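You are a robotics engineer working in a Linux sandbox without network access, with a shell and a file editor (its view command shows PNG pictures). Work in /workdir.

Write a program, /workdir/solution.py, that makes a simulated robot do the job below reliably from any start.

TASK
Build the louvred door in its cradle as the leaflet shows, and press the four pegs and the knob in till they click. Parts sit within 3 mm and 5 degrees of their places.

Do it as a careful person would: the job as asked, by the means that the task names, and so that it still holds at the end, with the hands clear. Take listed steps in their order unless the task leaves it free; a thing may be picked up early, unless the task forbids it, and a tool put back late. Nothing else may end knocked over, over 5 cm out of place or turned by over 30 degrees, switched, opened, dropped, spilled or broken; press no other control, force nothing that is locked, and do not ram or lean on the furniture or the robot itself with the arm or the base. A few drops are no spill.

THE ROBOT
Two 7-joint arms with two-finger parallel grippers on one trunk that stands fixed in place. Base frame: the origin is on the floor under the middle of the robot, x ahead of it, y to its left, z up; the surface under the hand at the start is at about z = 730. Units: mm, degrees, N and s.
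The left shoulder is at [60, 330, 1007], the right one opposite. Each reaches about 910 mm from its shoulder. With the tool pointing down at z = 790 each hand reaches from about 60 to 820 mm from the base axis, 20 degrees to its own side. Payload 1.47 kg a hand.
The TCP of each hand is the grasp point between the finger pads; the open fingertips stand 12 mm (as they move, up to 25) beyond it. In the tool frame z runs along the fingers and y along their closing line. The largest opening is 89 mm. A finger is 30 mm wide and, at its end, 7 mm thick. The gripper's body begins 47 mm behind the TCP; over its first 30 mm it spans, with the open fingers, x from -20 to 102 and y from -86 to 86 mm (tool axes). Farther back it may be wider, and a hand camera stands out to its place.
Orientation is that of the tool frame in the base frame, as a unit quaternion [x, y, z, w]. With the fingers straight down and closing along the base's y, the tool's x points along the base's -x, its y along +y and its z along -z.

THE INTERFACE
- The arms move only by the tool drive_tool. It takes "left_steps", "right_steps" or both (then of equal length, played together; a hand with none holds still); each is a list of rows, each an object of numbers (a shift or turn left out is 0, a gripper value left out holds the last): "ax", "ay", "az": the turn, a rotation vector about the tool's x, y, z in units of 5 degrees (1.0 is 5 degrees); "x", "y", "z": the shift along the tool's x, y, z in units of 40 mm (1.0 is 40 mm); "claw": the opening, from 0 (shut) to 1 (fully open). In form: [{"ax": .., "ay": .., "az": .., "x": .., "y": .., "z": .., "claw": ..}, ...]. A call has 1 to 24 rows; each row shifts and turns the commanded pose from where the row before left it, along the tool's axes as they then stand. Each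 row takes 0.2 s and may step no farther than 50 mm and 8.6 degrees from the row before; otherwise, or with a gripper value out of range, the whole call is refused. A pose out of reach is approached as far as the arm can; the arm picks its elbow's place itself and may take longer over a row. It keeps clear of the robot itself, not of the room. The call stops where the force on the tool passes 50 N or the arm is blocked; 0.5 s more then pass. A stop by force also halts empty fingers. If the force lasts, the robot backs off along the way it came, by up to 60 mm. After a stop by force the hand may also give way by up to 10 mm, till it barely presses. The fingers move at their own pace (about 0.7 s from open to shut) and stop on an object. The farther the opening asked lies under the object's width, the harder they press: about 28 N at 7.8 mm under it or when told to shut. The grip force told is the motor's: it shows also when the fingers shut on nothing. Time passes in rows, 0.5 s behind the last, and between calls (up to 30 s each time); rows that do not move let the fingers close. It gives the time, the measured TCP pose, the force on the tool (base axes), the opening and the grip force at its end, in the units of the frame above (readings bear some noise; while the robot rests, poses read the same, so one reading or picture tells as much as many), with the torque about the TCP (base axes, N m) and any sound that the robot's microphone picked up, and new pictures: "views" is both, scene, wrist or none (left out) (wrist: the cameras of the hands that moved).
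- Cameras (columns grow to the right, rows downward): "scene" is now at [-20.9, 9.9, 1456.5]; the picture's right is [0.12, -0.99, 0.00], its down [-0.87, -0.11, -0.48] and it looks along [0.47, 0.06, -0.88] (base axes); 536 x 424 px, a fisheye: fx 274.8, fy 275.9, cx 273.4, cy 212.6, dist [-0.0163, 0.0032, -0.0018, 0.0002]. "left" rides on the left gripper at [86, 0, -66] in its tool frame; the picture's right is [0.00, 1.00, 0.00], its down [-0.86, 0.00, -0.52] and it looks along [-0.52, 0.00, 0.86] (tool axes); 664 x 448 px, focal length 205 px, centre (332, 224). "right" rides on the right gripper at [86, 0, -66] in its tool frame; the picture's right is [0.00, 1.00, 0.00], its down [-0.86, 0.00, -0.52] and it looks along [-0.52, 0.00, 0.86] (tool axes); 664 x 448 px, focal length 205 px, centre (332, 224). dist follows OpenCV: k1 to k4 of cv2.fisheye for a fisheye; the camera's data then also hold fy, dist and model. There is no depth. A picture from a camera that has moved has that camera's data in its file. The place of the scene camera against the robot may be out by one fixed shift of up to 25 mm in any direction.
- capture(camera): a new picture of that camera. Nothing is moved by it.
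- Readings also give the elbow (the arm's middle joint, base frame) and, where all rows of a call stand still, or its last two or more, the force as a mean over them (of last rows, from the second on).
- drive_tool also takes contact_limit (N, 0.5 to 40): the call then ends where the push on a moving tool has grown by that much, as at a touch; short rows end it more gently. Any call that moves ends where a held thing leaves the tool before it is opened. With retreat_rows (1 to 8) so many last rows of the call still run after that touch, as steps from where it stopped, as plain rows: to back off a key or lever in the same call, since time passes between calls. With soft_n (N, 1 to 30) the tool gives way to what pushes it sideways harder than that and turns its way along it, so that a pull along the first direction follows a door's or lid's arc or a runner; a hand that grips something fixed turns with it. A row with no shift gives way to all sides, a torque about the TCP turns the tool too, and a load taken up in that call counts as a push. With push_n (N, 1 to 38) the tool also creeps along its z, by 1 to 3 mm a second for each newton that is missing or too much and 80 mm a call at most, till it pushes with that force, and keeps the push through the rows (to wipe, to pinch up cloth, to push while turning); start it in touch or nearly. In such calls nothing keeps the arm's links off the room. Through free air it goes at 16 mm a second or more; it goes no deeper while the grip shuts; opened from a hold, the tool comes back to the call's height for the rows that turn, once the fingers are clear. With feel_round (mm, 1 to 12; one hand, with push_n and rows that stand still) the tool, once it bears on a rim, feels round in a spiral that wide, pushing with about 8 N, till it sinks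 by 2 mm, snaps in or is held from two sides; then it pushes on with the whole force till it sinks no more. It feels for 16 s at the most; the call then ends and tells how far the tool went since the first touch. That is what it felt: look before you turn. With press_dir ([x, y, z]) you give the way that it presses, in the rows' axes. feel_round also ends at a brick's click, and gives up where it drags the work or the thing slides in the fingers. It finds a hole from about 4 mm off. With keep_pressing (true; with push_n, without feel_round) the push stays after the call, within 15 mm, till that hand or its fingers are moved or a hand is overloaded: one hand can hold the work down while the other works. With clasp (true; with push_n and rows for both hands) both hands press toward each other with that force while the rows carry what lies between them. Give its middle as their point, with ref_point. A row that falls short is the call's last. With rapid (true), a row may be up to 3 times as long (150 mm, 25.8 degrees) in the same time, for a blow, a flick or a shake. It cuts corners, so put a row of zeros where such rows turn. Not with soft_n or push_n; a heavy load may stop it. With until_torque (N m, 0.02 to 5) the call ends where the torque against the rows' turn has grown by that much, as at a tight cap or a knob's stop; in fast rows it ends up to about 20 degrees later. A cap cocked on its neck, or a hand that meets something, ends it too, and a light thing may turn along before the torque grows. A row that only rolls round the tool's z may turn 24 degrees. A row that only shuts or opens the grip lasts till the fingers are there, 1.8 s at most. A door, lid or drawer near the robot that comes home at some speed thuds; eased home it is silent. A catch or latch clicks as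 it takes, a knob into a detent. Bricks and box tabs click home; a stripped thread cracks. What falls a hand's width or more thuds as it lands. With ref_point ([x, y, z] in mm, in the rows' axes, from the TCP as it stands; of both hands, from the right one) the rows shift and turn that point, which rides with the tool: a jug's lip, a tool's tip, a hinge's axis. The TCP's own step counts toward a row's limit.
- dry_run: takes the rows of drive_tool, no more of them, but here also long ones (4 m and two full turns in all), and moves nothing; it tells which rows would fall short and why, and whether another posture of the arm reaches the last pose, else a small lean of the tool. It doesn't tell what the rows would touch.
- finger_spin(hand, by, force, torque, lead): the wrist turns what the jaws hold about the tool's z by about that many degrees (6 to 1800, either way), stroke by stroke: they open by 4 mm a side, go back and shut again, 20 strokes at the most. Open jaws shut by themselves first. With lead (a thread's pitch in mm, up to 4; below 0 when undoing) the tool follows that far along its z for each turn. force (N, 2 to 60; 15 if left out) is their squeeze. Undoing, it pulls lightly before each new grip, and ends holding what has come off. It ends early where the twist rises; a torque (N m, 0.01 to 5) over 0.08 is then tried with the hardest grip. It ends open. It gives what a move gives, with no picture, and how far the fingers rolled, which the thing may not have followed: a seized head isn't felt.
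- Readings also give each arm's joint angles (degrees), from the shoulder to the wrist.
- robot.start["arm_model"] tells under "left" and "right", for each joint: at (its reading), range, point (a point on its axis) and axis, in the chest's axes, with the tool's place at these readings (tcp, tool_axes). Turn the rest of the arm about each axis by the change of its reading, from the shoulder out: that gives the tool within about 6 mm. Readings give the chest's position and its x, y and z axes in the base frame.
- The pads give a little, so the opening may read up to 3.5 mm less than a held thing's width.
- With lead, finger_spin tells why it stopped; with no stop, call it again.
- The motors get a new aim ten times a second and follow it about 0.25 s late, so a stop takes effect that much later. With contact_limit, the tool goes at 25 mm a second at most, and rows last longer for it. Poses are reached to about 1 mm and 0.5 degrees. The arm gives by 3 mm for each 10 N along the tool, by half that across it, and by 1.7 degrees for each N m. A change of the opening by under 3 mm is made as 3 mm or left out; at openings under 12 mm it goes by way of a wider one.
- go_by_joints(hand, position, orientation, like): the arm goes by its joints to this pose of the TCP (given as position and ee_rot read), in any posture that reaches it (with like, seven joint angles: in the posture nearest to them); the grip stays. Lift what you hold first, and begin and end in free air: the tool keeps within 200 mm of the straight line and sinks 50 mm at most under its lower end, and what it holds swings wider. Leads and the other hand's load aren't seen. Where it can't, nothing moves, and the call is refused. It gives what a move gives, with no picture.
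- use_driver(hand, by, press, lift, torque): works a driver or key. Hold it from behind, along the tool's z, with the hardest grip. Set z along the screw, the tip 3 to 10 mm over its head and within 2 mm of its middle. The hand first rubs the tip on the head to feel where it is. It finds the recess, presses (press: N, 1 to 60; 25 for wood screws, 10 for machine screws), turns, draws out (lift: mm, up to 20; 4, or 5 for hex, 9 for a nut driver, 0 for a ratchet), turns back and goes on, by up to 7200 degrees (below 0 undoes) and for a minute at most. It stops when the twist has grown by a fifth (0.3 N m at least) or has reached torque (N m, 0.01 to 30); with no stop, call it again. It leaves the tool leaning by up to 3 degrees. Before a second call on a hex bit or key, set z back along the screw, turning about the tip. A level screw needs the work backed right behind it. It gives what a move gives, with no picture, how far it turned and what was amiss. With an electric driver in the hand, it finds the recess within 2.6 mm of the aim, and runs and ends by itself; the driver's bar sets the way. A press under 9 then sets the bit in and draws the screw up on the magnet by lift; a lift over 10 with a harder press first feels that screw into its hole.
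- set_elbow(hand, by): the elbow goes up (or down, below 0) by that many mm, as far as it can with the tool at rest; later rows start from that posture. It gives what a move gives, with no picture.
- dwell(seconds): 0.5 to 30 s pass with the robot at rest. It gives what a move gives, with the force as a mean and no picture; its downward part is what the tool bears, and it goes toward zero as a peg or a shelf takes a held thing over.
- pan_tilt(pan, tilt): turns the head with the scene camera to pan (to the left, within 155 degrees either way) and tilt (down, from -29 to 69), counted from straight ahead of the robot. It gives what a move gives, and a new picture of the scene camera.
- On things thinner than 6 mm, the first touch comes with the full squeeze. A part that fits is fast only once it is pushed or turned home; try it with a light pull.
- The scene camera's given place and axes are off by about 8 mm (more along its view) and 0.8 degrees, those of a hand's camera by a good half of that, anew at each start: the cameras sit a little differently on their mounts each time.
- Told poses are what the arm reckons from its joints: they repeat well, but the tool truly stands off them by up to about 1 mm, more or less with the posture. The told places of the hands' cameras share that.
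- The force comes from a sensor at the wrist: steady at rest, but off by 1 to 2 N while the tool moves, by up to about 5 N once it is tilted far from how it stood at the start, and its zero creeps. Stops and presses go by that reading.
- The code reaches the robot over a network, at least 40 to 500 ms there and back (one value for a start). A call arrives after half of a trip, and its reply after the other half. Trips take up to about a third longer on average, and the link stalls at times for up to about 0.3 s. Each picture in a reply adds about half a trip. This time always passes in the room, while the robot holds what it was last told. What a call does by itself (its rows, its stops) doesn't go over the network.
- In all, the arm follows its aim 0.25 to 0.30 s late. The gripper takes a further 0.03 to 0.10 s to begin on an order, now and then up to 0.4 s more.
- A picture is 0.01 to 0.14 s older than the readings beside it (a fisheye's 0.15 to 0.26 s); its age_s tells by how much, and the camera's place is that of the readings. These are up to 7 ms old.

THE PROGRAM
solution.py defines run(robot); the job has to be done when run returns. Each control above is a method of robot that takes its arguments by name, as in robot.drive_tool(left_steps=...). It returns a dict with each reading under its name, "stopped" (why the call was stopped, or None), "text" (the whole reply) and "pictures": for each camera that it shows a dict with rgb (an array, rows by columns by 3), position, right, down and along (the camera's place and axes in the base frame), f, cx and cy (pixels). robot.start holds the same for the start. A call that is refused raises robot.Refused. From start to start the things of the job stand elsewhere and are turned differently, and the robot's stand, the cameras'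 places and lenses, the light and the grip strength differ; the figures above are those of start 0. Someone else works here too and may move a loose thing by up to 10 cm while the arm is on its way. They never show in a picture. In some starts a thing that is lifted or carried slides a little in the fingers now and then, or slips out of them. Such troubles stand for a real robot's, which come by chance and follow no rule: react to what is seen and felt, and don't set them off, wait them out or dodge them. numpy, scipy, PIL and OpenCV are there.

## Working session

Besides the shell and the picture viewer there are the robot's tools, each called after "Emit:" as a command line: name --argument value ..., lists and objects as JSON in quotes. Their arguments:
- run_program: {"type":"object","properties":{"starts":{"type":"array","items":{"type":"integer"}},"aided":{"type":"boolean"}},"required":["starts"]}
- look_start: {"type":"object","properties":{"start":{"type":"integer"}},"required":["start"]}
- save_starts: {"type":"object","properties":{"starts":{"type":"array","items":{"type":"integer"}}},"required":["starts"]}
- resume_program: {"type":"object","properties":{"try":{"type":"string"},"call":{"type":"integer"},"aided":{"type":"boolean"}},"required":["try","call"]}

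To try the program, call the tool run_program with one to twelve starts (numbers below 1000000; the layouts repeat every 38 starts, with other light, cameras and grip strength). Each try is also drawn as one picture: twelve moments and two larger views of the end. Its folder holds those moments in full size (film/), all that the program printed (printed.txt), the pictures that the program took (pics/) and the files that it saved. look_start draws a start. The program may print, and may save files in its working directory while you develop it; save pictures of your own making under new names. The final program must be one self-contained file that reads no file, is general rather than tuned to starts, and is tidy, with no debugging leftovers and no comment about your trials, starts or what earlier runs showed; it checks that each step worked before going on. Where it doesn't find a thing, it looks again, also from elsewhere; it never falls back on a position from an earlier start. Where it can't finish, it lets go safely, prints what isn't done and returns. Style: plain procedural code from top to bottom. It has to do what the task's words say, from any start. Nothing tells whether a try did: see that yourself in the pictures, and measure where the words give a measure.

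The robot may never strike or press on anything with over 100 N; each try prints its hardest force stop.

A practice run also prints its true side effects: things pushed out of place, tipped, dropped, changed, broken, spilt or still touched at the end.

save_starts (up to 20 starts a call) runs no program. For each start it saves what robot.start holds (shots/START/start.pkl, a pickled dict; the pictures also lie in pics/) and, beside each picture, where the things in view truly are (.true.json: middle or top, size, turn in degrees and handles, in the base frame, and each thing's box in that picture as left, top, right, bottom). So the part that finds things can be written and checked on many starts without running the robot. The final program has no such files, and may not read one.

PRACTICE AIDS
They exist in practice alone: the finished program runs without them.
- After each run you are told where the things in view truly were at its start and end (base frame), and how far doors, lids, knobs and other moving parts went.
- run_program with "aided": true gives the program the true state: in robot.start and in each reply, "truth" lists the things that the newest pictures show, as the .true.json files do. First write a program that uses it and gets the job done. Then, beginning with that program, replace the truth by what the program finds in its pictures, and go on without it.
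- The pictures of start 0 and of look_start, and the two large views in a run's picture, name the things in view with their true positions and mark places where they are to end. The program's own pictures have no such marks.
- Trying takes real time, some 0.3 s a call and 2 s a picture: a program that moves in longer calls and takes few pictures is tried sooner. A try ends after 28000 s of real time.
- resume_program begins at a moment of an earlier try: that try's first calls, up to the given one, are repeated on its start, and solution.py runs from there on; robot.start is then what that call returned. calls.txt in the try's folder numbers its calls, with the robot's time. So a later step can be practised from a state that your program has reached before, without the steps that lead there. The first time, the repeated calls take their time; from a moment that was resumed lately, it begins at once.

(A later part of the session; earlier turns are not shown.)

```bash
cd /workdir; cat src/10_head.py src/50_plan.py
```

```text
"""Builds the louvred door in its cradle: hinge stile, rails, slats, knob stile, four pegs, knob.

The hand cameras find every part by fitting edge models to their pictures. Grasps and arm paths are
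searched against a box model of the bench, and each part is looked at again once it is let go.
Lengths are mm, angles degrees, poses 4 x 4 matrices in the base frame.
"""
import itertools
from contextlib import suppress

import cv2
import numpy as np
from scipy.sparse.csgraph import dijkstra
from scipy.spatial import cKDTree
from scipy.spatial.transform import Rotation

HANDS = ('left', 'right')
TABLE = 730.0
BENCH = np.array([[150., -620, 722], [900, 700, 1050]])     # the space in which parts are looked for
X, Y, Z = np.eye(3)

THINGS = []     # the known things: kind and pose, with grip while held and seat once built in
CLUTTER = []    # boxes around things that are no part of the job
MOUNT = {}      # hand -> camera pose in the tool frame
GREY = {}       # hand -> the bench's colour in that camera
ARM = {}        # hand -> kinematic model
GRASPS = {}     # kind of part -> the ways to hold it
STATE = {}      # the robot and its last readings
RANDOM = np.random.default_rng(0)


class Trouble(Exception):
    """A step did not go as planned."""


# ---------------------------------------------------------------- geometry

def turn(vector):
    vector = np.asarray(vector, float)
    return Rotation.from_rotvec(vector.reshape(-1, 3), degrees=True).as_matrix().reshape(vector.shape + (3,))


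def turn_of(R):
    return Rotation.from_matrix(R).as_rotvec(degrees=True)


def frame(R=np.eye(3), p=(0, 0, 0)):
    R, p = np.asarray(R, float), np.asarray(p, float)
    T = np.zeros(np.broadcast_shapes(R.shape[:-2], p.shape[:-1]) + (4, 4))
    T[..., :3, :3], T[..., :3, 3], T[..., 3, 3] = R, p, 1
    return T


def shift(vector):
    return frame(p=vector)


def spin(vector):
    return frame(turn(vector))


def twist(six):
    return frame(turn(six[..., 3:]), six[..., :3])


def inverse(T):
    R = np.swapaxes(T[..., :3, :3], -1, -2)
    return frame(R, -(R @ T[..., :3, 3:])[..., 0])


def apply(T, points):
    return points @ np.swapaxes(T[..., :3, :3], -1, -2) + T[..., None, :3, 3]


def norm(v):
    return np.linalg.norm(v, axis=-1)


def unit(v):
    return v / np.maximum(norm(v), 1e-9)[..., None]


def heading(T):
    return np.degrees(np.arctan2(T[..., 1, 0], T[..., 0, 0]))


def pointing(yaw, pitch=0):
    """A tool that points down, turned by yaw and with its fingers swung forward by pitch."""
    return turn(yaw * Z) @ turn((180 - pitch) * Y)


# ---------------------------------------------------------------- arms and paths

ROOM = np.array([((150, -900, 600), (1100, 900, TABLE)), ((-200, -470, 600), (180, 470, 765)), centred(100, 100, 765, 1500),
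                 ((-15, 255, 765), (135, 405, 1080)), ((-15, -405, 765), (135, -255, 1080))], float)
JOINT_RANGE = np.array([[-165, -75, -165, 40, -166, -85, -168], [165, 105, 165, 170, 166, 150, 168]])


def load_arms(start):
    chest = frame(np.array(start['chest axes']).T, start['chest position'])
    for hand in HANDS:
        at, axis, point, tcp, axes = (np.array(start['arm_model'][hand][key]) for key in ('at', 'axis', 'point', 'tcp', 'tool_axes'))
        ARM[hand] = dict(at=at, axis=unit(axis @ chest[:3, :3].T), point=apply(chest, point),
                         tool=chest @ frame(turn(turn_of(axes.T)), tcp))


def reading(hand, name):
    return np.array(STATE['readings'][f'{hand}_{name}'], float)


def tool_pose(hand):
    return frame(Rotation.from_quat(reading(hand, 'ee_rot')).as_matrix(), reading(hand, 'position'))


def other(hand):
    return HANDS[1 - HANDS.index(hand)]


def held():
    return [t for t in THINGS if 'grip' in t]


def forward(hand, q):
    """For rows of joint angles: the tool's pose, each joint's axis and a point on that axis."""
    arm = ARM[hand]
    R = turn((q - arm['at'])[..., None] * arm['axis'])
    joints = frame(R, arm['point'] - (R @ arm['point'][..., None])[..., 0])
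    links = np.stack(list(itertools.accumulate(joints.swapaxes(0, 1), np.matmul)), 1)
    axes = (links[..., :3, :3] @ arm['axis'][..., None])[..., 0]
    return links[:, -1] @ arm['tool'], axes, apply(links, arm['point'][:, None])[:, :, 0]


def solve(hand, goals, q, rounds, lever=300):
    """Joint angles near q that bring the tool to the goals, and what is left of the way, in mm at that lever."""
    for _ in range(rounds):
        tool, axes, points = forward(hand, q)
        turns = np.radians(turn_of(goals[:, :3, :3] @ tool[:, :3, :3].swapaxes(1, 2)))
        error = np.c_[goals[:, :3, 3] - tool[:, :3, 3], lever * turns]
        J = np.concatenate([np.cross(axes, tool[:, None, :3, 3] - points), lever * axes], 2)
        step = np.degrees(J @ np.linalg.solve(J.swapaxes(1, 2) @ J + 300 * np.eye(6), error[..., None]))[..., 0]
        q = q + step * 25 / np.maximum(abs(step).max(1, keepdims=True), 25)
        q[:, 3] = np.clip(q[:, 3], *JOINT_RANGE[:, 3])
    return q, norm(error)


def arm_solids(hand, q):
    """The boxes of hand, forearm and load for rows of joint angles. The load may have slid down."""
    tool, _, points = forward(hand, q)
    parts = [solids(tool, gripper_boxes(float(reading(hand, 'grip_width')))),
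             solids(line_frames(points[:, 3], points[:, 4], Z), np.array([centred(100, 100, 0, 400)]))]
    return joined(parts + [solids(shift(-slide * Z) @ tool @ t['grip'], SHAPES[t['kind']]['boxes'])
                           for t in held() if t['hand'] == hand for slide in (0, 18)])


def hard_solids(*ignored):
    return joined([solids_of(without(*ignored, *held())), solids(np.eye(4), ROOM)])


def clutter_solids():
    return solids(np.eye(4), np.reshape(CLUTTER, (-1, 2, 3)))


def strain(q):
    """A cost for postures that are twisted, near a joint's end or with the wrist straight."""
    margin = np.minimum(q - JOINT_RANGE[0], JOINT_RANGE[1] - q)
    cost = np.exp(-np.maximum(margin, 0) / 7).sum(1) * 3 + np.exp(-(q[:, 5] / 15) ** 2) + (q[:, 2] / 60) ** 2 + (q[:, 4] / 120) ** 2
    return np.where(margin.min(1) >= 0, cost, np.inf)


def postures(hand, legs):
    """For each series of tool poses, the easiest posture in which to begin it, and its cost."""
    shoulder, way = ARM[hand]['point'][0], ARM[hand]['axis'][0, 2]
    wrist = apply(legs[:, 0], -247 * Z[None])[:, 0] - shoulder
    seeds = np.array([[-swivel, 0, swivel, 100, 0, 70, roll] for swivel in (0, -40, 40) for roll in (-90, 90)], float)
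    q = (seeds + way * np.degrees(np.arctan2(wrist[:, 1], wrist[:, 0]))[:, None, None] * np.eye(7)[0]).reshape(-1, 7)
    goals = legs.repeat(len(seeds), 0)
    q = first = (solve(hand, goals[:, 0], q, 22)[0] + 180) % 360 - 180
    cost = np.zeros(len(q))
    for k in range(legs.shape[1]):
        q, error = solve(hand, goals[:, k], q, 5)
        cost = np.maximum(cost, np.where(error < 1, strain(q), np.inf))
        forearm = [part[..., 16:17, :, :] if part.ndim > 2 else part[16:17] for part in arm_solids(hand, q)]
        cost += np.where(clearance(forearm, hard_solids())[:, 0] < 12, np.inf, 0)
    cost = (cost + abs(first - reading(hand, 'joint angles')).max(1) / 400).reshape(len(legs), -1)
    return first.reshape(len(legs), -1, 7)[np.arange(len(legs)), cost.argmin(1)], cost.min(1)


def waypoints(hand, ends, scatter):
    """Postures above and behind the direct way between two postures."""
    lifts = np.array([(0, 0, 45), (0, 0, 100), (0, 0, 170), (-60, 0, 30), (-60, 0, 130), (-130, 0, 80)])
    q = (ends[0] + np.array([0, 0.3, 0.7, 1])[:, None] * (ends[1] - ends[0])).repeat(len(lifts), 0)
    goals = shift(np.tile(lifts, (4, 1)) + RANDOM.normal(0, scatter, (len(q), 3))) @ forward(hand, q)[0]
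    q = solve(hand, goals, q, 10, 80)[0]
    return q[np.isfinite(strain(q))]


def find_path(hand, goal, refused):
    """The postures through which to go by joints, so that arm and load keep clear of everything, but for refused legs."""
    ends = np.array([reading(hand, 'joint angles'), goal])
    frames, half = arm_solids(other(hand), reading(other(hand), 'joint angles')[None])
    avoid = joined([hard_solids(), clutter_solids(), (frames[0], half + 10)])
    end_solids = arm_solids(hand, ends)
    end_gaps, nodes = clearance(end_solids, avoid), ends

    def is_free(q, margin):
        movers, places = arm_solids(hand, q), forward(hand, q)[0][:, :3, 3]
        gone = norm(movers[0][:, None, :, :3, 3] - end_solids[0][..., :3, 3])
        needed = np.minimum(margin, (end_gaps - 1.5 + gone * (margin - 6) / 80).min(1))
        bulge = norm(places - np.linspace(places[0], places[-1], len(q))).max()
        sink = places[[0, -1], 2].min() - places[:, 2].min()
        return bulge < 160 and sink < 35 and np.all(clearance(movers, avoid) >= needed)

    for margin, scatter in ((18, 0), (16, 40), (12, 60), (9, 80), (6, 80)):
        nodes = np.concatenate([nodes, waypoints(hand, ends, scatter)])
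        nodes = np.array([q for k, q in enumerate(nodes) if k < 2 or is_free(q[None], margin)])
        turns = abs(nodes[:, None] - nodes)
        costs, passed = 1.3 + turns.max(2) / 55 + turns.sum(2) / 400, set()
        for start, end in refused:
            costs[np.ix_(abs(nodes - start).max(1) < 5, abs(nodes - end).max(1) < 5)] = np.inf
        for _ in range(150):
            before, route = dijkstra(costs, indices=0, return_predecessors=True)[1], [1]
            while route[0] > 0:
                route.insert(0, before[route[0]])
            if route[0] < 0:
                break
            for a, b in set(zip(route, route[1:])) - passed:
                if not is_free(np.linspace(nodes[a], nodes[b], int(turns[a, b].max() / 1.5) + 3), margin):
                    costs[a, b] = costs[b, a] = np.inf
                    break
                passed.add((a, b))
            else:
                return nodes[route[1:]]
    raise Trouble('no free path')


# ---------------------------------------------------------------- grasps

# For each kind: how deep it sits in its seat, how deep it is pushed before it is let go, and with what force.
FITS = {'hinge stile': (11.3, 11.3, 7), 'knob stile': (24, 24, 9), 'rail': (24, 13, 6), 'slat': (18, 9, 6),
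        'peg': (22, 14, 4.5), 'knob': (10, 8, 4.5)}
HOVER, LIFT, STAND_OFF = 60, 48, 28
EASY = 12       # a plan that costs less than this is taken without looking for a better one
SIDEWAYS = frame(np.array([Z, X, Y]).T)


def grip_sites(kind):
    """Pairs of faces to hold a part by, as frames with y along the closing line, half sizes and contact points."""
    model, sites = SHAPES[kind], []
    for box in model['boxes'][-1:] if model['round'] else model['boxes']:
        for axes in [SIDEWAYS] if 'stile' in kind else [np.eye(4), spin(90 * Z)][:2 - model['round']]:
            half = abs((box[1] - box[0]) @ axes[:3, :3]) / 2
            across = [0] if model['round'] else np.arange(1 - half[0], half[0], 2)
            points = list(itertools.product(across, [0], np.arange(1 - half[2], half[2], 2)))
            sites.append((shift(box.mean(0)) @ axes, half, np.array(points), 18 if model['round'] else 4))
    if kind == 'peg':
        sites.append((spin(90 * X), np.array([6, 21, 6]), np.array([[1.5, 0, 0], [-1.5, 0, 0]]), 40))
    return sites


def grasps_of(kind):
    """The ways to hold a part: tool poses in its frame, with widths, openings, contact points and costs."""
    if kind not in GRASPS:
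        found, own = [], solids(np.eye(4), SHAPES[kind]['boxes'])
        for site, (hx, hy, hz), points, area in grip_sites(kind):
            for tilt in range(0, 91, 15):
                across, along = 15.5 * turn(tilt * Z)[:2, 0]
                leads = {9, 12, 15, 22, 30, 42, 2 * hz - 3, 2 * hz - 1.2} if hz < 100 else set()
                leads = [lead for lead in leads if lead < 45] + [hz + along] * int(hz > 30)
                sinks = {hx - 1.2, hx - 4, 9 - hx, 1, 8, 15.5, round(2 * across - 2, 1)}
                tips = frame(turn((180 + tilt) * Y), [(across - sink, 0, hz - lead + along) for lead in leads for sink in sinks])
                local = apply(inverse(tips), points)
                touch = (abs(local[..., 0]) < 14) & (local[..., 2] < (-4 if SHAPES[kind]['round'] else -2.5)) & (local[..., 2] > -36)
                for tip, contact in zip(tips, touch):
                    if contact.sum() * area < 60:
                        continue
                    middle = points[contact].mean(0)
                    spread = np.sqrt(np.mean(norm(points[contact] - middle) ** 2))
                    cost = 30 / np.sqrt(contact.sum() * area) + 3 / (1 + spread) + abs(apply(inverse(tip), middle[None])[0, 0]) / 20
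                    for mirror, side, room in itertools.product((0 * X, X, Y, Z), (0, 180), (8, 3.5)):
                        mirrored = site @ spin(180 * mirror)
                        tool = mirrored @ tip @ spin(side * Z) @ shift(-fingertip(2 * hy) * Z)
                        found.append((tool, 2 * hy, 2 * (hy + room), apply(mirrored, middle[None])[0], cost + 4 / room))
        grasps = dict(zip(('tool', 'width', 'opening', 'contact', 'cost'), map(np.array, zip(*found))))
        gaps_to_part = clearance(hand_solids(grasps['tool'], grasps['width'] + 3), own)
        fine = (gaps_to_part[:, :6].min(1) > 1) & (gaps_to_part[:, 6:].min(1) > 4)
        for back in (15, 30):
            fine &= clearance(hand_solids(grasps['tool'] @ shift(-back * Z), grasps['opening']), own).min(1) > 2
        GRASPS[kind] = {key: value[fine] for key, value in grasps.items()}
    return GRASPS[kind]


def hand_solids(tools, widths):
    distinct_widths, index = np.unique(np.broadcast_to(widths, len(tools)), return_inverse=True)
    return solids(tools, np.reshape([gripper_boxes(width) for width in distinct_widths], (-1, 16, 2, 3))[index])


def risk(stops, hard):
    """A cost for bringing the hand to a series of stops, each given as tool poses and openings."""
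    shape_of_all, clutter = stops[0][0].shape[:-2], clutter_solids()
    tilt = np.degrees(np.arccos(np.clip(-stops[0][0][..., 2, 2], -1, 1))).ravel()
    worst = np.where(tilt < 92, 0, np.inf)
    for tools, widths in stops:
        live = np.flatnonzero(np.isfinite(worst))
        boxes = hand_solids(tools.reshape(-1, 4, 4)[live], np.broadcast_to(widths, shape_of_all).ravel()[live])
        gap = clearance(boxes, hard, 14)
        fingers, body = gap[:, :4].min(1), gap[:, 4:].min(1)
        free = (fingers > -1) & (body > -1)
        fingers, body, to_clutter = fingers[free], body[free], clearance((boxes[0][free], boxes[1][free]), clutter, 20).min(1)
        cost = 2 * np.exp(-fingers / 2) + 5 * np.exp(-body / 4) + 20 * ((fingers < 0.3) | (body < 2.5))
        cost += 20 * np.exp(-np.maximum(to_clutter, -6) / 5)
        worst[live[free]], worst[live[~free]] = np.maximum(worst[live[free]], cost), np.inf
    return (worst + (tilt / 60) ** 2).reshape(shape_of_all)


def backed(tools, distance):
    return tools @ shift(-distance * Z)


def equivalents(kind, pose):
    """The poses that a part cannot be told from; a round one is rolled with its x or z axis upward first."""
    if not SHAPES[kind]['round']:
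        return pose @ SHAPES[kind]['flips']
    roll = np.degrees(np.arctan2(pose[2, 1], pose[2, 0]))
    return pose @ spin((roll + np.arange(0, 360, 15))[:, None] * Z)


def weight(kind):
    return 6e-6 * np.prod(SHAPES[kind]['boxes'][:, 1] - SHAPES[kind]['boxes'][:, 0], axis=1).sum()


def sagging(kind, grasps, poses):
    """A cost for holding a part off its middle, for each grasp and pose of the part."""
    return norm((poses[:, :3, :3] @ grasps['contact'].T)[:, :2].transpose(2, 0, 1)) * weight(kind) / 36


def letting_go(width):
    return np.maximum(12.2, width + 6)


def pick_options(part, grasps):
    """For each grasp and each equivalent pose of the part: the tool poses of the pick and their cost."""
    poses = equivalents(part['kind'], part['pose'])[:None if SHAPES[part['kind']]['round'] else 1]
    tools, opening = poses @ grasps['tool'][:, None], grasps['opening'][:, None]
    stops = [(backed(tools, back), opening) for back in (0, 20, HOVER)] + [(tools, grasps['width'][:, None])]
    cost = risk(stops, hard_solids(part)) + sagging(part['kind'], grasps, poses)
    return np.stack([backed(tools, HOVER), tools, shift(LIFT * Z) @ tools], 2), cost


def mouth_pose(berth, kind):
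    """The pose of a part that is about to enter a berth, and the direction out of it."""
    base = berth['owner']['pose']
    way = base[:3, :3] @ berth['way']
    return shift(berth['depth'] * way) @ base @ berth['pose'], way


def place_options(part, grasps, berths):
    """For each grasp and each way into the berths: the tool poses of the placing and their cost."""
    kind, legs, costs = part['kind'], [], []
    for berth in berths:
        mouth, way = mouth_pose(berth, kind)
        poses = equivalents(kind, mouth)
        tools, opening = poses @ grasps['tool'][:, None], letting_go(grasps['width'])[:, None]
        before, inside = shift(STAND_OFF * way) @ tools, shift(-berth['push'] * way) @ tools
        stops = [(backed(inside, back), opening) for back in (0, 20, HOVER)] + [(before, grasps['width'][:, None])]
        sight = unit(poses[:, :3, 3] - (tools @ CAMERA)[..., :3, 3]) @ way
        costs.append(risk(stops, hard_solids(part)) + sagging(kind, grasps, poses) + 1.5 * (1 + sight) * (berth['depth'] > 0))
        legs.append(np.stack([before, inside, backed(inside, HOVER)], 2))
    return np.concatenate(legs, 1), np.concatenate(costs, 1)


def stretch(hand, legs):
    """A quick guess at the cost of reaching tool poses."""
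    distance = norm(backed(legs, 247)[..., :3, 3] - ARM[hand]['point'][0]).max(-1)
    return np.where(distance < 715, np.exp((distance - 690) / 40), np.inf)


def plan_transfer(part, berths, hands=HANDS):
    """The best hand and grasp that can both pick a part and put it into one of the berths, or None."""
    grasps = grasps_of(part['kind'])
    picks, pick_costs = pick_options(part, grasps)
    usable = np.isfinite(pick_costs.min(1))
    grasps, picks, pick_costs = {key: value[usable] for key, value in grasps.items()}, picks[usable], pick_costs[usable]
    places, place_costs = place_options(part, grasps, berths)
    turned = np.unique(grasps['tool'][:, :3, :3].round(2) + 0, axis=0, return_inverse=True)[1].ravel()
    best = None
    for hand in hands:
        total = (grasps['cost'][:, None] + pick_costs + stretch(hand, picks))[:, :, None] + (place_costs + stretch(hand, places))[:, None]
        g, i, j = np.unravel_index(np.argsort(total, axis=None)[:np.isfinite(total).sum()], total.shape)
        if not len(g):
            continue
        chosen = np.sort(np.unique(np.c_[turned[g], i, j][:20000], axis=0, return_index=True)[1])[:80]
        g, i, j = g[chosen], i[chosen], j[chosen]
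        q, effort = postures(hand, np.concatenate([picks[g, i], places[g, j]]))
        change = abs(q[:len(g)] - q[len(g):]).max(1) / 300 + 0.6 * (hand != STATE.get('working', hand))
        cost = total[g, i, j] + effort[:len(g)] + effort[len(g):] + change
        k = cost.argmin()
        if cost[k] < (best['cost'] if best else np.inf):
            best = dict(part=part, hand=hand, posture=q[k], cost=cost[k], tool=grasps['tool'][g[k]],
                        pose=equivalents(part['kind'], part['pose'])[i[k]],
                        pads=apply(inverse(grasps['tool'][g[k]]), grasps['contact'][g[k], None])[0],
                        width=grasps['width'][g[k]], opening=grasps['opening'][g[k]], place=places[g[k], j[k], 0])
    return best
```

```bash
cd /workdir; cat src/60_move.py; cat src/70_job.py
```

```text
# ---------------------------------------------------------------- moving and looking

def command(name, **arguments):
    """Gives the robot an order and keeps its readings. A held part follows the hand."""
    reply = STATE['readings'] = getattr(STATE['robot'], name)(**arguments)
    for part in held():
        part['pose'] = tool_pose(part['hand']) @ part['grip']
        if reading(part['hand'], 'grip_width') < max(1, part['width'] - 6):
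            del part['grip']
            raise Trouble(f"the {part['kind']} slipped out")
    return reply


def glide(hand, goal, step=25, limit=None):
    """Moves the tool straight to a pose, with a limit only till it is pushed back that hard. Tells how far it fell short."""
    relative = inverse(tool_pose(hand)) @ goal
    way, rotation = relative[:3, 3], turn_of(relative[:3, :3])
    count = int(min(24, 1 + max(norm(way) / step, norm(rotation) / 5)))
    shifts = way @ turn(np.arange(count)[:, None] * rotation / count)
    rows = [dict(zip(('x', 'y', 'z', 'ax', 'ay', 'az'), (np.r_[s / 40, rotation / 5] / count).tolist())) for s in shifts]
    command('drive_tool', **{hand + '_steps': rows}, **({'contact_limit': limit} if limit else {}))
    return norm(reading(hand, 'position') - goal[:3, 3])


def glide_freely(hand, goal, step=25, limit=None):
    if glide(hand, goal, step, limit) > 7:
        raise Trouble('the hand was held up')


def set_opening(hand, width):
    return command('drive_tool', **{hand + '_steps': [{'claw': min(1, float(width) / 89)}]})


def travel(hand, posture):
    """Takes an arm to a posture round all that is known, once the other arm is out of the way."""
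    if STATE.get('working') == other(hand):
        park()
    STATE['working'], refused = hand, []
    route = list(find_path(hand, posture, refused))
    while route:
        q = route.pop(0)
        goal = forward(hand, q[None])[0][0]
        try:
            command('go_by_joints', hand=hand, position=goal[:3, 3].tolist(), like=q.tolist(),
                    orientation=Rotation.from_matrix(goal[:3, :3]).as_quat().tolist())
        except STATE['robot'].Refused as refusal:
            refused.append(np.array([reading(hand, 'joint angles'), q]))
            if len(refused) > 4:
                raise Trouble('the arm found no way') from refusal
            route = list(find_path(hand, posture, refused))
            continue
        if norm(reading(hand, 'position') - goal[:3, 3]) > 10:
            raise Trouble('the arm was held up')


def travel_to_any(hand, tools):
    """Takes the tool to whichever of these poses is easiest to reach."""
    q, cost = postures(hand, tools[:, None])
    if not np.isfinite(cost).any():
        raise Trouble('out of reach')
    travel(hand, q[(cost + abs(q - reading(hand, 'joint angles')).max(1) / 100).argmin()])


def park():
    hand = STATE.get('working')
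    if hand:
        side = 1 if hand == 'left' else -1
        travel_to_any(hand, frame(pointing(60 * side), (300, 480 * side, 1130))[None])
        STATE['working'] = None


def look(hand):
    reply = command('drive_tool', **{hand + '_steps': [{}]}, views='wrist')
    return make_view(hand, reply['pictures'][hand], reply)


# Where each hand's camera stands to see the whole bench: x, y and the tool's yaw.
LOOKOUTS = {'left': ((300, 330, 25), (300, 130, 25), (450, 130, 25), (450, 330, 25), (430, 120, 90), (560, 200, 160)),
            'right': ((280, -240, -25), (280, -20, -25), (470, -20, -25), (470, -240, -25), (400, 0, -90), (560, -100, -160))}


def look_over_bench(scatter):
    """Pictures of the whole bench, taken from above all that may stand on it."""
    views, CLUTTER[:] = [], [((200, -700, TABLE), (1000, 700, 975))]
    for hand in HANDS:
        set_opening(hand, 0)
        for x, y, yaw in LOOKOUTS[hand]:
            place = np.array([x, y, 1100]) + RANDOM.uniform(-scatter, scatter, 3) * (1, 1, 0)
            travel_to_any(hand, (frame(pointing(yaw, -15), place) @ shift(-CAMERA[:3, 3]))[None])
            views.append(look(hand))
    return views


def look_closely(points, height):
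    """Pictures from straight above each of these points, by the hand on their side, as low as is safe."""
    hand, views = HANDS[int(points[:, 1].mean() < 100)], []
    set_opening(hand, 0)
    for point in points:
        for rise in (0, 50, 100, 200):
            place = point * (1, 1, 0) + (height + rise) * Z
            tools = frame([pointing(yaw, -10) for yaw in range(0, 360, 45)], place) @ shift(-CAMERA[:3, 3])
            tools = tools[clearance(hand_solids(tools, 0), joined([hard_solids(), clutter_solids()])).min(1) > 19]
            if len(tools) and np.isfinite(postures(hand, tools[:, None])[1]).any():
                with suppress(Trouble):
                    travel_to_any(hand, tools)
                    views.append(look(hand))
                    break
    return views


# ---------------------------------------------------------------- keeping track of things

def built():
    return [t for t in THINGS if 'seat' in t]


def loose(kind):
    return [t for t in all_of(kind) if 'seat' not in t]


def level_door():
    """Sets the cradle flat on the bench and what is built into its seats."""
    cradle = the('cradle')
    cradle['pose'] = upright(cradle['pose'], TABLE)
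    for part in built():
        part['pose'] = cradle['pose'] @ part['seat']


def door_freedoms(shifts=2):
    play = [freedom([t], 0.25, 0.08) if 'stile' in t['kind'] else freedom([t], 0.5, 0.6) for t in built()]
    return [freedom([the('cradle')] + built(), shifts, 0.25)] + play


def fit_all(views, calibrate=False):
    door, others = door_freedoms(), without(the('cradle'), *built(), *all_of('rack'))
    free = door + [freedom([t], (5, 5, 0.7), (0.05, 0.05, 2) if t['kind'] in FIXTURES else 2) for t in others]
    fingers = [freedom(sum(map(fingers_in, views), []), 1e-3, 1e-3)] if calibrate else []
    fit(views, free + fingers, calibrate=calibrate)


def find_fixtures(views, calibration=None):
    """Keeps the cradle and blocks where the pictures still show them, and looks for them otherwise."""
    for kind in FIXTURES:
        for fixture in all_of(kind):
            fit(views, door_freedoms(5) if kind == 'cradle' else [freedom([fixture], (5, 5, 0.1), (0.02, 0.02, 3))])
            if support(views, fixture) < 0.55:
                THINGS[:] = without(fixture)
        search(views, kind, 1 - len(all_of(kind)), 0.3)
        if not all_of(kind):
            raise Trouble(f'the {kind} was not found')
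        level_door()
        if calibration:
            fit_all(calibration, calibrate=True)


def find_parts(views, kinds):
    for kind in kinds:
        if kind in STORES and len(all_of(kind)) < COUNTS[kind]:
            take_stock(views, [kind])
        search(views, kind, COUNTS[kind] - len(all_of(kind)), 0.42)
    for stile in loose('hinge stile') + loose('knob stile'):
        if stile['pose'][:3, 0] @ the('cradle')['pose'][:3, 0] < 0:
            stile['pose'] = stile['pose'] @ spin(180 * Z)


def survey():
    """Finds everything anew. The first time it also finds how the cameras sit."""
    park()
    views, first = look_over_bench(0 if not THINGS else 30), not GREY
    THINGS[:] = [t for t in THINGS if 'seat' in t or t['kind'] in FIXTURES + ('rack',)]
    if first:
        start = STATE['robot'].start
        opened = [make_view(hand, start['pictures'][hand], start) for hand in HANDS]
        calibrate_on_fingers(opened + views[::3])
        for view in views:
            mask_hand(view)
    find_fixtures(views, first and views + opened)
    if first:
        measure_grey(views)
    take_stock(views, STORES)
    if first:
        fit_all(views + opened, calibrate=True)
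    find_parts(views, COUNTS)
    stiles = loose('hinge stile') + loose('knob stile')
    if len(stiles) == 2 and not all_of('rack'):
        THINGS.append(dict(kind='rack', pose=upright((stiles[0]['pose'] + stiles[1]['pose']) / 2, TABLE)))
    map_clutter(views)
    STATE['looked closely'] = False


def survey_closely(kind):
    """Looks for small parts from close by: round their block, and then farther afield while none is found."""
    ring = np.array([(x, y * side, 0) for x, side in ((-1, 1), (1, -1)) for y in (1, 0, -1)])
    block, cradle = the('rail block')['pose'], the('cradle')['pose']
    THINGS[:] = without(*loose(kind))
    for points in (apply(block, ring * (95, 120, 0)), apply(cradle, ring * (45, 150, 0) - 130 * X),
                   apply(block, ring * (45, 170, 0) + 220 * X), apply(cradle, ring * (45, 150, 0) - 260 * X)):
        views = look_closely(points, TABLE + 200)
        level_door()
        fit_all(views)
        find_parts(views, [kind])
        if loose(kind):
            break
    STATE['looked closely'] = True


# ---------------------------------------------------------------- picking and placing

def check_part(hand, part):
    """Looks at a part from close by and corrects its pose. Tells by how much."""
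    views, before = [look(hand)], part['pose']
    blocks = [freedom([the(kind)], (3, 3, 0.7), (0.05, 0.05, 1)) for kind in FIXTURES[1:]]
    fit(views, [freedom([part], (3, 3, 0.7), 2)] + blocks, (5, 4, 2, 1.5))
    if part['kind'] == 'peg' or merit(views, part) < 0.45:
        search_near(views, part)
    if part['kind'] == 'peg':
        settle(part)
    if merit(views, part) < 0.25:
        raise Trouble(f"the {part['kind']} is not where it was")
    return apart(part['kind'], part['pose'], before)


def lift(part, unloaded):
    """Draws a gripped part up. One that jams in its block and takes that along is put back. Tells whether it came free."""
    hand, start = part['hand'], tool_pose(part['hand'])
    for height in (12, 26, LIFT):
        glide_freely(hand, shift(height * Z) @ start, 7)
        if unloaded - reading(hand, 'force')[2] > 1.8 + weight(part['kind']):
            glide(hand, start, 4, 8)
            let_go(part)
            part['pose'] = part['origin']
            return False
    return True


def pick(plan):
    """Takes a part as planned. Tells whether it did: one that lies a little differently needs a new plan."""
    hand, part = plan['hand'], plan['part']
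    part['pose'] = plan['pose']
    travel(hand, plan['posture'])
    set_opening(hand, plan['opening'])
    if check_part(hand, part) > 6:
        return False
    goal = part['pose'] @ plan['tool']
    glide_freely(hand, backed(goal, 22))
    glide_freely(hand, backed(goal, 12), 5, 6)
    unloaded = reading(hand, 'force')[2]
    near_bench = clearance(hand_solids(shift(-2.5 * Z)[None] @ goal, plan['opening']), hard_solids(part))[0, :2].min() < 0
    if glide(hand, shift(-2.5 * near_bench * Z) @ goal, 3, 4) > 7:
        raise Trouble('the fingers were held up')
    set_opening(hand, 0)
    if not max(1, plan['width'] - 5) < reading(hand, 'grip_width') < plan['width'] + 2:
        raise Trouble(f"the {part['kind']} was missed")
    slack = inverse(tool_pose(hand)) @ goal
    grip = frame(turn(turn_of(slack[:3, :3]) * Y), slack[:3, 3] * (1, 0, 1)) @ inverse(plan['tool'])
    part.update(hand=hand, grip=grip, gripped=grip, taken=goal, pads=plan['pads'], width=plan['width'], origin=part['pose'])
    return lift(part, unloaded)


def check_grip(part, views):
    """Works out how the held part sits in the fingers: it may have slid down in them, or swung about the pads."""
    kind, tool, pads = part['kind'], views[-1]['tool'], shift(part['pads'])
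    views = [dict(view, tool=np.eye(4), edges=edge_map(view)) for view in views]
    downs = [np.degrees(np.arctan2(-T[2, 0], -T[2, 2])) for T in (part['taken'], tool)]
    down, slide, swing = np.array(list(itertools.product(downs, range(0, 33, 2), np.arange(-30, 30.1, 0.75)))).T
    hidden = (kind == 'slat') | SHAPES[kind]['round'] & (norm(np.cross(turn(down[:, None] * Y) @ Z, unit(part['pads'] - CAMERA[:3, 3]))) < 0.5)
    down, slide, swing = (values[~hidden | (slide == 0)] for values in (down, slide, swing))
    moves = frame(turn(swing[:, None] * Y), slide[:, None] * (turn(down[:, None] * Y) @ Z))
    grips = pads @ moves @ inverse(pads) @ part['gripped']
    between = solids(shift(fingertip(part['width']) * Z), np.array([centred(24, 1, -34, -4)]))
    out = clearance(solids(grips, SHAPES[kind]['boxes']), between).min(1) > 0
    doubt = (0.15 + out) * (slide + abs(swing) > 0) + 0.02 * np.sqrt(abs(swing))
    chosen = [doubt.argmin(), apart(kind, grips, part['grip']).argmin()]
    for k in np.argsort(doubt / 2 - pose_scores(views, kind, grips, 200, False))[:200]:
        if len(chosen) < 8 and apart(kind, grips[chosen], grips[k]).min() > 3:
            chosen.append(k)
    tried, usual = [], agreement(views, dict(kind=kind, pose=part['gripped']))[1] / len(views) + 20
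    for k in set(chosen):
        guess = dict(kind=kind, pose=grips[k])
        fit(views, [freedom([guess], (0.8, 0.2, 0.6), (0.3, 0.5, 0.4), pads)], (2.5, 1.5) if kind == 'slat' else (5, 4, 2, 1.5))
        hits, total = agreement(views, guess)
        tried.append(((hits - 0.35 * total) / usual - doubt[k], guess['pose']))
    part['grip'] = max(tried, key=lambda pair: pair[0])[1]
    part['pose'] = tool @ part['grip']


def check_owner(view, owner):
    """Looks where the block or the door stands that a part is to go into."""
    level_door()
    things = [owner] if 'block' in owner['kind'] else [owner, the('cradle')]
    fit([view], [freedom([owner], 2, 0.3)] if 'block' in owner['kind'] else door_freedoms())
    if max(support([view], thing) for thing in things) < 0.25:
        raise Trouble(f"the {things[-1]['kind']} is not where it was")


def plan_placing(part, berths):
    """For a held part: a berth, with the way round that the part goes in, and the posture at a gate in front of it."""
    hand, kind = part['hand'], part['kind']
    grasp = dict(tool=inverse(part['grip'])[None], width=np.array([part['width']]), contact=np.zeros((1, 3)))
    legs, costs = (values[0] for values in place_options(part, grasp, berths))
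    options = np.argsort(costs + stretch(hand, legs))[:48]
    total = costs[options] + postures(hand, legs[options])[1]
    options = options[np.argsort(total)[:min(6, np.isfinite(total).sum())]]
    if not len(options):
        return None
    chosen = [berths[k * len(berths) // len(costs)] for k in options]
    compass = turn(np.arange(0, 360, 22.5)[:, None] * Z) @ X
    ways = 45 * np.array([np.r_[compass, unit(compass + Z), [mouth_pose(berth, kind)[1]]] for berth in chosen])
    path = shift(np.linspace(0, ways, 6, axis=2)) @ legs[options, 0][:, None, None]
    movers = solids(path, gripper_boxes(part['width'])), solids(path @ part['grip'], SHAPES[kind]['boxes'])
    gap = clearance(joined(movers), joined([hard_solids(), clutter_solids()])).min(-1)
    cost = costs[options, None] + np.exp(-gap / 3).sum(-1) + 4 * np.exp(-gap[..., -1] / 8) + ways[..., 0] / 200 + stretch(hand, path)
    i, j = np.unravel_index(np.argsort(cost, axis=None)[:50], cost.shape)
    q, effort = postures(hand, np.concatenate([path[i, j, -1:], legs[options[i]]], 1))
    k = (cost[i, j] + effort).argmin()
    if np.isfinite(cost[i, j][k] + effort[k]):
        mouth, way = mouth_pose(chosen[i[k]], kind)
        return dict(chosen[i[k]], turned=inverse(shift(STAND_OFF * way) @ mouth) @ legs[options[i[k]], 0] @ part['grip']), q[k]


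def aim(part, berth, aside=(0, 0)):
    """The tool pose that puts the held part at a berth's mouth, and the direction out of the berth."""
    mouth, way = mouth_pose(berth, part['kind'])
    goal = mouth @ berth['turned'] @ inverse(part['grip'])
    along_pads = unit(np.cross(way, goal[:3, 1] + 0.01 * goal[:3, 0]))
    return shift(aside[0] * np.cross(along_pads, way) + aside[1] * along_pads) @ goal, way


def misses(part, berth, aside=(0, 0)):
    """For two corners of the held part's leading end, the way from there to their places at the berth's mouth."""
    low, high = min(SHAPES[part['kind']]['boxes'], key=lambda box: box[0, 2])
    corners = apply(part['grip'] @ inverse(berth['turned']), np.array([low, [*high[:2], low[2]]]))
    return apply(aim(part, berth, aside)[0], corners) - apply(tool_pose(part['hand']), corners)


def depth_in(part, berth):
    return misses(part, berth).mean(0) @ aim(part, berth)[1]


def advance(part, berth, depth, step, limit):
    """Moves the held part along a berth's axis to this depth, or till it is pushed back."""
    way = (depth_in(part, berth) - depth) * aim(part, berth)[1]
    glide(part['hand'], shift(way) @ tool_pose(part['hand']), step, limit)


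def come_in(part, berth):
    """Brings the held part from its gate to the berth, and looks at both on the way."""
    hand, views = part['hand'], []
    for share in (0.5, 1, 1):
        views.append(look(hand))
        check_grip(part, views)
        check_owner(views[-1], berth['owner'])
        goal, way = aim(part, berth)
        goal = shift(STAND_OFF * way) @ goal
        if len(views) < 3:
            glide_freely(hand, shift((1 - share) * np.cross(np.cross(way, reading(hand, 'position') - goal[:3, 3]), way)) @ goal, 5, 6)


def line_up(part, berth, aside):
    """Brings the held part in line just short of the berth. The arm does not heed very small steps, so it nods."""
    hand, (goal, way) = part['hand'], aim(part, berth, aside)
    for count, height in enumerate((7, 4, 7, 4, 7, 4)):
        error = np.cross(np.cross(way, misses(part, berth, aside)), way)
        if count and norm(error).max() < 0.45 + 0.04 * count:
            break
        lag = (0.35 * bool(count)) * -error.mean(0)
        askew = not count or norm(error - error.mean(0)).max() > 0.3
        level = shift(misses(part, berth, aside).mean(0)) @ tool_pose(hand)
        if glide(hand, shift(height * way + lag) @ (goal if askew else level), 5, 5) > 3:
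            break


def feel_slide(part, berth):
    """Sets the held part down beside its berth, to feel how far it has slid in the fingers."""
    goal, way = aim(part, berth)
    glide(part['hand'], shift(STAND_OFF * way - 5 * berth['owner']['pose'][:3, 0]) @ goal)
    advance(part, berth, 30, 3, 4)
    slid = shift(depth_in(part, berth) * way @ tool_pose(part['hand'])[:3, :3])
    part.update(grip=slid @ part['grip'], gripped=slid @ part['gripped'])
    advance(part, berth, -STAND_OFF, 10, None)


def tap(part, berth, aside):
    """Tries to push the held part into its berth, this far aside of where it is seen. Tells whether it went in."""
    hand, force, push = part['hand'], FITS[part['kind']][2], berth['push']
    line_up(part, berth, aside)
    advance(part, berth, push + 2, 2, force)
    if 'stile' in part['kind'] and depth_in(part, berth) < push - 1.5:
        inward = -aim(part, berth)[1] @ tool_pose(hand)[:3, :3]
        command('drive_tool', **{hand + '_steps': [{}] * 3}, push_n=10, feel_round=3, press_dir=inward.tolist())
        return depth_in(part, berth) > push - 2.5
    before = 1.5
    while before + 0.6 < depth_in(part, berth) < push - 1:
        before = depth_in(part, berth)
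        advance(part, berth, push + 2, 2, force * (1.7 if before > 5 else 1.2))
    return depth_in(part, berth) > push - 1.5


# Where to try in each round, aside of where the berth is seen: across the pads and along them, where the part may have swung.
TAPS = (((0, 0), (0, 0), (0, 1.7), (0, -1.7)), ((0, 0), (1.1, 0), (-1.1, 0), (0, 3.2), (0, -3.2)),
        ((0, 0), (1.1, -1.7), (-1.1, 1.7), (1.1, 1.7), (-1.1, -1.7)), ((0, 0), (0, 4.8), (0, -4.8), (2, 0), (-2, 0)))


def insert(part, berth):
    """Lines the held part up by eye and feels it into its berth. After some misses it starts again from the gate."""
    hand, kind = part['hand'], part['kind']
    gate = tool_pose(hand)
    for taps in TAPS:
        come_in(part, berth)
        if kind == 'slat' and taps is not TAPS[0]:
            feel_slide(part, berth)
        for aside in taps[:1] if 'stile' in kind else taps:
            if tap(part, berth, aside):
                return
            if depth_in(part, berth) < -3:
                break
            advance(part, berth, -7, 10, None)
        advance(part, berth, -STAND_OFF, 10, None)
        glide_freely(hand, gate, 5, 6)
    raise Trouble(f'the {kind} would not go in')


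def let_go(part):
    hand = part['hand']
    del part['grip']
    set_opening(hand, letting_go(part['width']))
    glide_freely(hand, backed(tool_pose(hand), HOVER), 12)


def place(part, berths):
    """Puts the held part into one of the berths. Tells which, or None if the way it is held suits none."""
    plan = plan_placing(part, berths)
    if plan:
        berth, posture = plan
        travel(part['hand'], posture)
        insert(part, berth)
        let_go(part)
        return berth


def resting_places(kind):
    """The free berths in the blocks from which a part can be taken again with a better grip."""
    if kind not in STORES:
        return []
    block, poses = the(STORES[kind][0]), STORES[kind][1]
    depth, push = FITS[kind][:2]
    if kind == 'peg':
        poses, depth, push = [frame(turn(yaw * Z) @ turn(90 * Y), (0, y, 36)) for y in (-20, 50) for yaw in (0, 90, 270)], 2, 0
    others = solids_of([t for t in without(*held()) if t['kind'] in COUNTS])
    return [dict(owner=block, pose=pose, way=Z, depth=depth, push=push) for pose in poses
            if clearance(solids(block['pose'] @ pose, SHAPES[kind]['boxes']), others).min() > 8]


def put_down(part):
    """Frees the hand of a part: into its block if that can be done, else where it was taken."""
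    berth = place(part, resting_places(part['kind'])) if resting_places(part['kind']) else None
    if berth:
        part.update(pose=berth['owner']['pose'] @ berth['pose'], stored=True)
        return
    goal = part['origin'] @ inverse(part['grip'])
    travel_to_any(part['hand'], (shift(LIFT * Z) @ goal)[None])
    glide(part['hand'], shift(-2 * Z) @ goal, 4, 5)
    let_go(part)


# ---------------------------------------------------------------- the door

PINNED = turn(-90 * Y)
# The leaflet's steps: the part, its pose in the cradle's frame and the part that takes it.
STEPS = ([('hinge stile', shift((0, 0, 67)), 'cradle')]
         + [('rail', shift((0, y, 144)), 'hinge stile') for y in RAIL_Y[::-1]]
         + [('slat', frame(turn(SLANT * Z), (0, y, 138.3)), 'hinge stile') for y in SLAT_Y[::-1]]
         + [('knob stile', shift((0, 0, 221)), 'hinge stile')]
         + [('peg', frame(PINNED, (-13, y, z)), stile) for z, stile in ((216, 'knob stile'), (72, 'hinge stile')) for y in RAIL_Y]
         + [('knob', frame(PINNED, (-20.5, 0, 221 + KNOB_Z)), 'knob stile')])


def door_berth(kind, seat, owner):
    owner = the(owner)
    pose = inverse(owner.get('seat', np.eye(4))) @ seat
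    return dict(owner=owner, pose=pose, way=pose[:3, 2], depth=FITS[kind][0], push=FITS[kind][1])


def look_at_door(hand):
    views = [look(hand)]
    level_door()
    fit(views, door_freedoms())
    return views


def seen_in_seat(views, part, seat):
    """How well the pictures show a part in or a little above its seat, and how far it stands out of it."""
    home, tried = the('cradle')['pose'] @ seat, []
    for proud in (0, 5, 10):
        part['pose'] = home @ shift(proud * Z)
        fit(views, [freedom([part], (0.5, 0.5, 3), 1, part['pose'])], (2, 1.5))
        tried.append((merit(views, part), part['pose']))
    value, part['pose'] = max(tried, key=lambda pair: pair[0])
    return value, (inverse(home) @ part['pose'])[2, 3]


def check_seat(hand, part, seat):
    """Looks whether a part that was let go is in its seat, if in doubt from elsewhere too."""
    value, proud = seen_in_seat(look_at_door(hand), part, seat)
    if value < 0.35:
        value, proud = seen_in_seat(look_closely(apply(the('cradle')['pose'] @ shift(seat[:3, 3]), np.array([[-110, -40, 0], [-110, 40, 0]])), TABLE + 290), part, seat)
    if value < 0.3:
        raise Trouble(f"the {part['kind']} is not in its seat")
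    return proud


def press_home(part):
    """Pinches a peg or the knob against the back of the door till it clicks, since a push would move the cradle."""
    head = part['seat'] @ shift(SHAPES[part['kind']]['boxes'][..., 2].max() * Z)
    span = (34 if part['kind'] == 'peg' else 14) - head[0, 3]
    pads = [spin(yaw * Z) @ spin(90 * X) @ shift((aside, 0, lead - fingertip(span + 4)))
            for yaw in range(0, 360, 10) for aside in (-7, 0, 7) for lead in (8, 12, 16)]
    in_door = head @ shift(-span / 2 * Z) @ np.array(pads)
    level_door()
    closed, proud = the('cradle')['pose'] @ in_door, min(4, (89 - span) / 2 - 4) * (the('cradle')['pose'] @ head)[:3, 2]
    tools = shift(proud) @ closed
    cost = risk([(backed(tools, back), 89) for back in (0, 20, HOVER)] + [(closed, span + 6)], hard_solids(part))
    options = np.argsort(cost)[:min(80, np.isfinite(cost).sum())]
    plans = [postures(hand, np.stack([backed(tools[options], HOVER), tools[options]], 1)) for hand in HANDS]
    total = np.array([cost[options] + effort + 0.6 * (hand != STATE['working']) for hand, (_, effort) in zip(HANDS, plans)])
    if not np.isfinite(total).any():
        raise Trouble(f"no way to press the {part['kind']}")
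    h, k = np.unravel_index(total.argmin(), total.shape)
    hand = HANDS[h]
    set_opening(hand, 89)
    travel(hand, plans[h][0][k])
    look_at_door(hand)
    goal = the('cradle')['pose'] @ in_door[options[k]]
    glide_freely(hand, backed(shift(proud) @ goal, 25))
    glide_freely(hand, shift(proud) @ goal, 4, 4.5)
    glide(hand, goal)
    for _ in range(5):
        clicked = 'heard' in set_opening(hand, 0)['text']
        width = reading(hand, 'grip_width')
        set_opening(hand, width + 10)
        if clicked or width < span - 1.5:
            break
    set_opening(hand, 89)
    glide_freely(hand, backed(tool_pose(hand), HOVER))
    if width < span - 8:
        del part['seat']
    if not clicked and not span - 5 < width < span - 1.5:
        raise Trouble(f"the {part['kind']} did not click")
    part['home'] = True


def best_plan(parts, berths):
    """A plan for the first of these parts that allows an easy one, or else the best there is."""
    plans = []
    for part in parts:
        plans += filter(None, [plan_transfer(part, berths)])
        if plans and plans[-1]['cost'] < EASY:
            break
    return min(plans, key=lambda plan: plan['cost'], default=None)


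def build_in(kind, seat, owner):
    """Brings a loose part of this kind into a seat, by way of its block if it cannot be gripped for that as it lies."""
    for _ in range(5):
        level_door()
        parts = sorted(loose(kind), key=lambda t: t['pose'][:3, 3] @ (0.2, -1, -3))
        if not parts:
            raise Trouble(f'no {kind} was found')
        berths = [door_berth(kind, seat, owner)]
        plan = direct = best_plan(parts, berths)
        if (not direct or direct['cost'] > (25 if kind == 'peg' else EASY)) and resting_places(kind):
            staged = best_plan([t for t in parts if not (direct and 'stored' in t)], resting_places(kind))
            plan = staged if staged and (not direct or staged['cost'] + 5 < direct['cost']) else direct
        if not plan:
            raise Trouble(f'no way to grip a {kind}')
        if not pick(plan):
            continue
        part = plan['part']
        if kind != 'slat':
            check_grip(part, [look(plan['hand'])])
        if plan is direct and place(part, berths):
            if not SHAPES[kind]['round']:
                check_seat(plan['hand'], part, seat)
            part['seat'] = seat
            return
        put_down(part)
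    raise Trouble(f'no {kind} could be brought to its seat')


def recover():
    """Frees the hands and finds everything anew."""
    for part in held():
        put_down(part)
    if STATE['working']:
        hand = STATE['working']
        set_opening(hand, max(12.2, reading(hand, 'grip_width') + 6))
        glide(hand, backed(tool_pose(hand), 40), 5, 8)
    survey()


def do_step(kind, seat, owner):
    if not any(t['seat'] is seat for t in built()):
        if seat is STEPS[-5][1]:
            survey()
        if SHAPES[kind]['round'] and (not loose(kind) or kind == 'peg' and not STATE['looked closely']):
            survey_closely(kind)
        build_in(kind, seat, owner)
    for part in built():
        if SHAPES[part['kind']]['round'] and 'home' not in part:
            press_home(part)


def work(steps, prepare):
    troubles = 0
    while steps and troubles < 3:
        try:
            if prepare:
                prepare()
            do_step(*steps[0])
            steps, prepare = steps[1:], None
        except (Trouble, STATE['robot'].Refused) as trouble:
            print(f'{steps[0][0]}: {trouble}')
            troubles, prepare = troubles + 1, recover
    if steps:
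        print('Not done:', ', '.join(kind for kind, _, _ in steps))
    with suppress(Trouble):
        for part in held():
            put_down(part)
        park()


def run(robot):
    STATE.update(robot=robot, readings=robot.start, working='right')
    MOUNT.update({hand: CAMERA for hand in HANDS})
    load_arms(robot.start)
    work(STEPS, survey)
```

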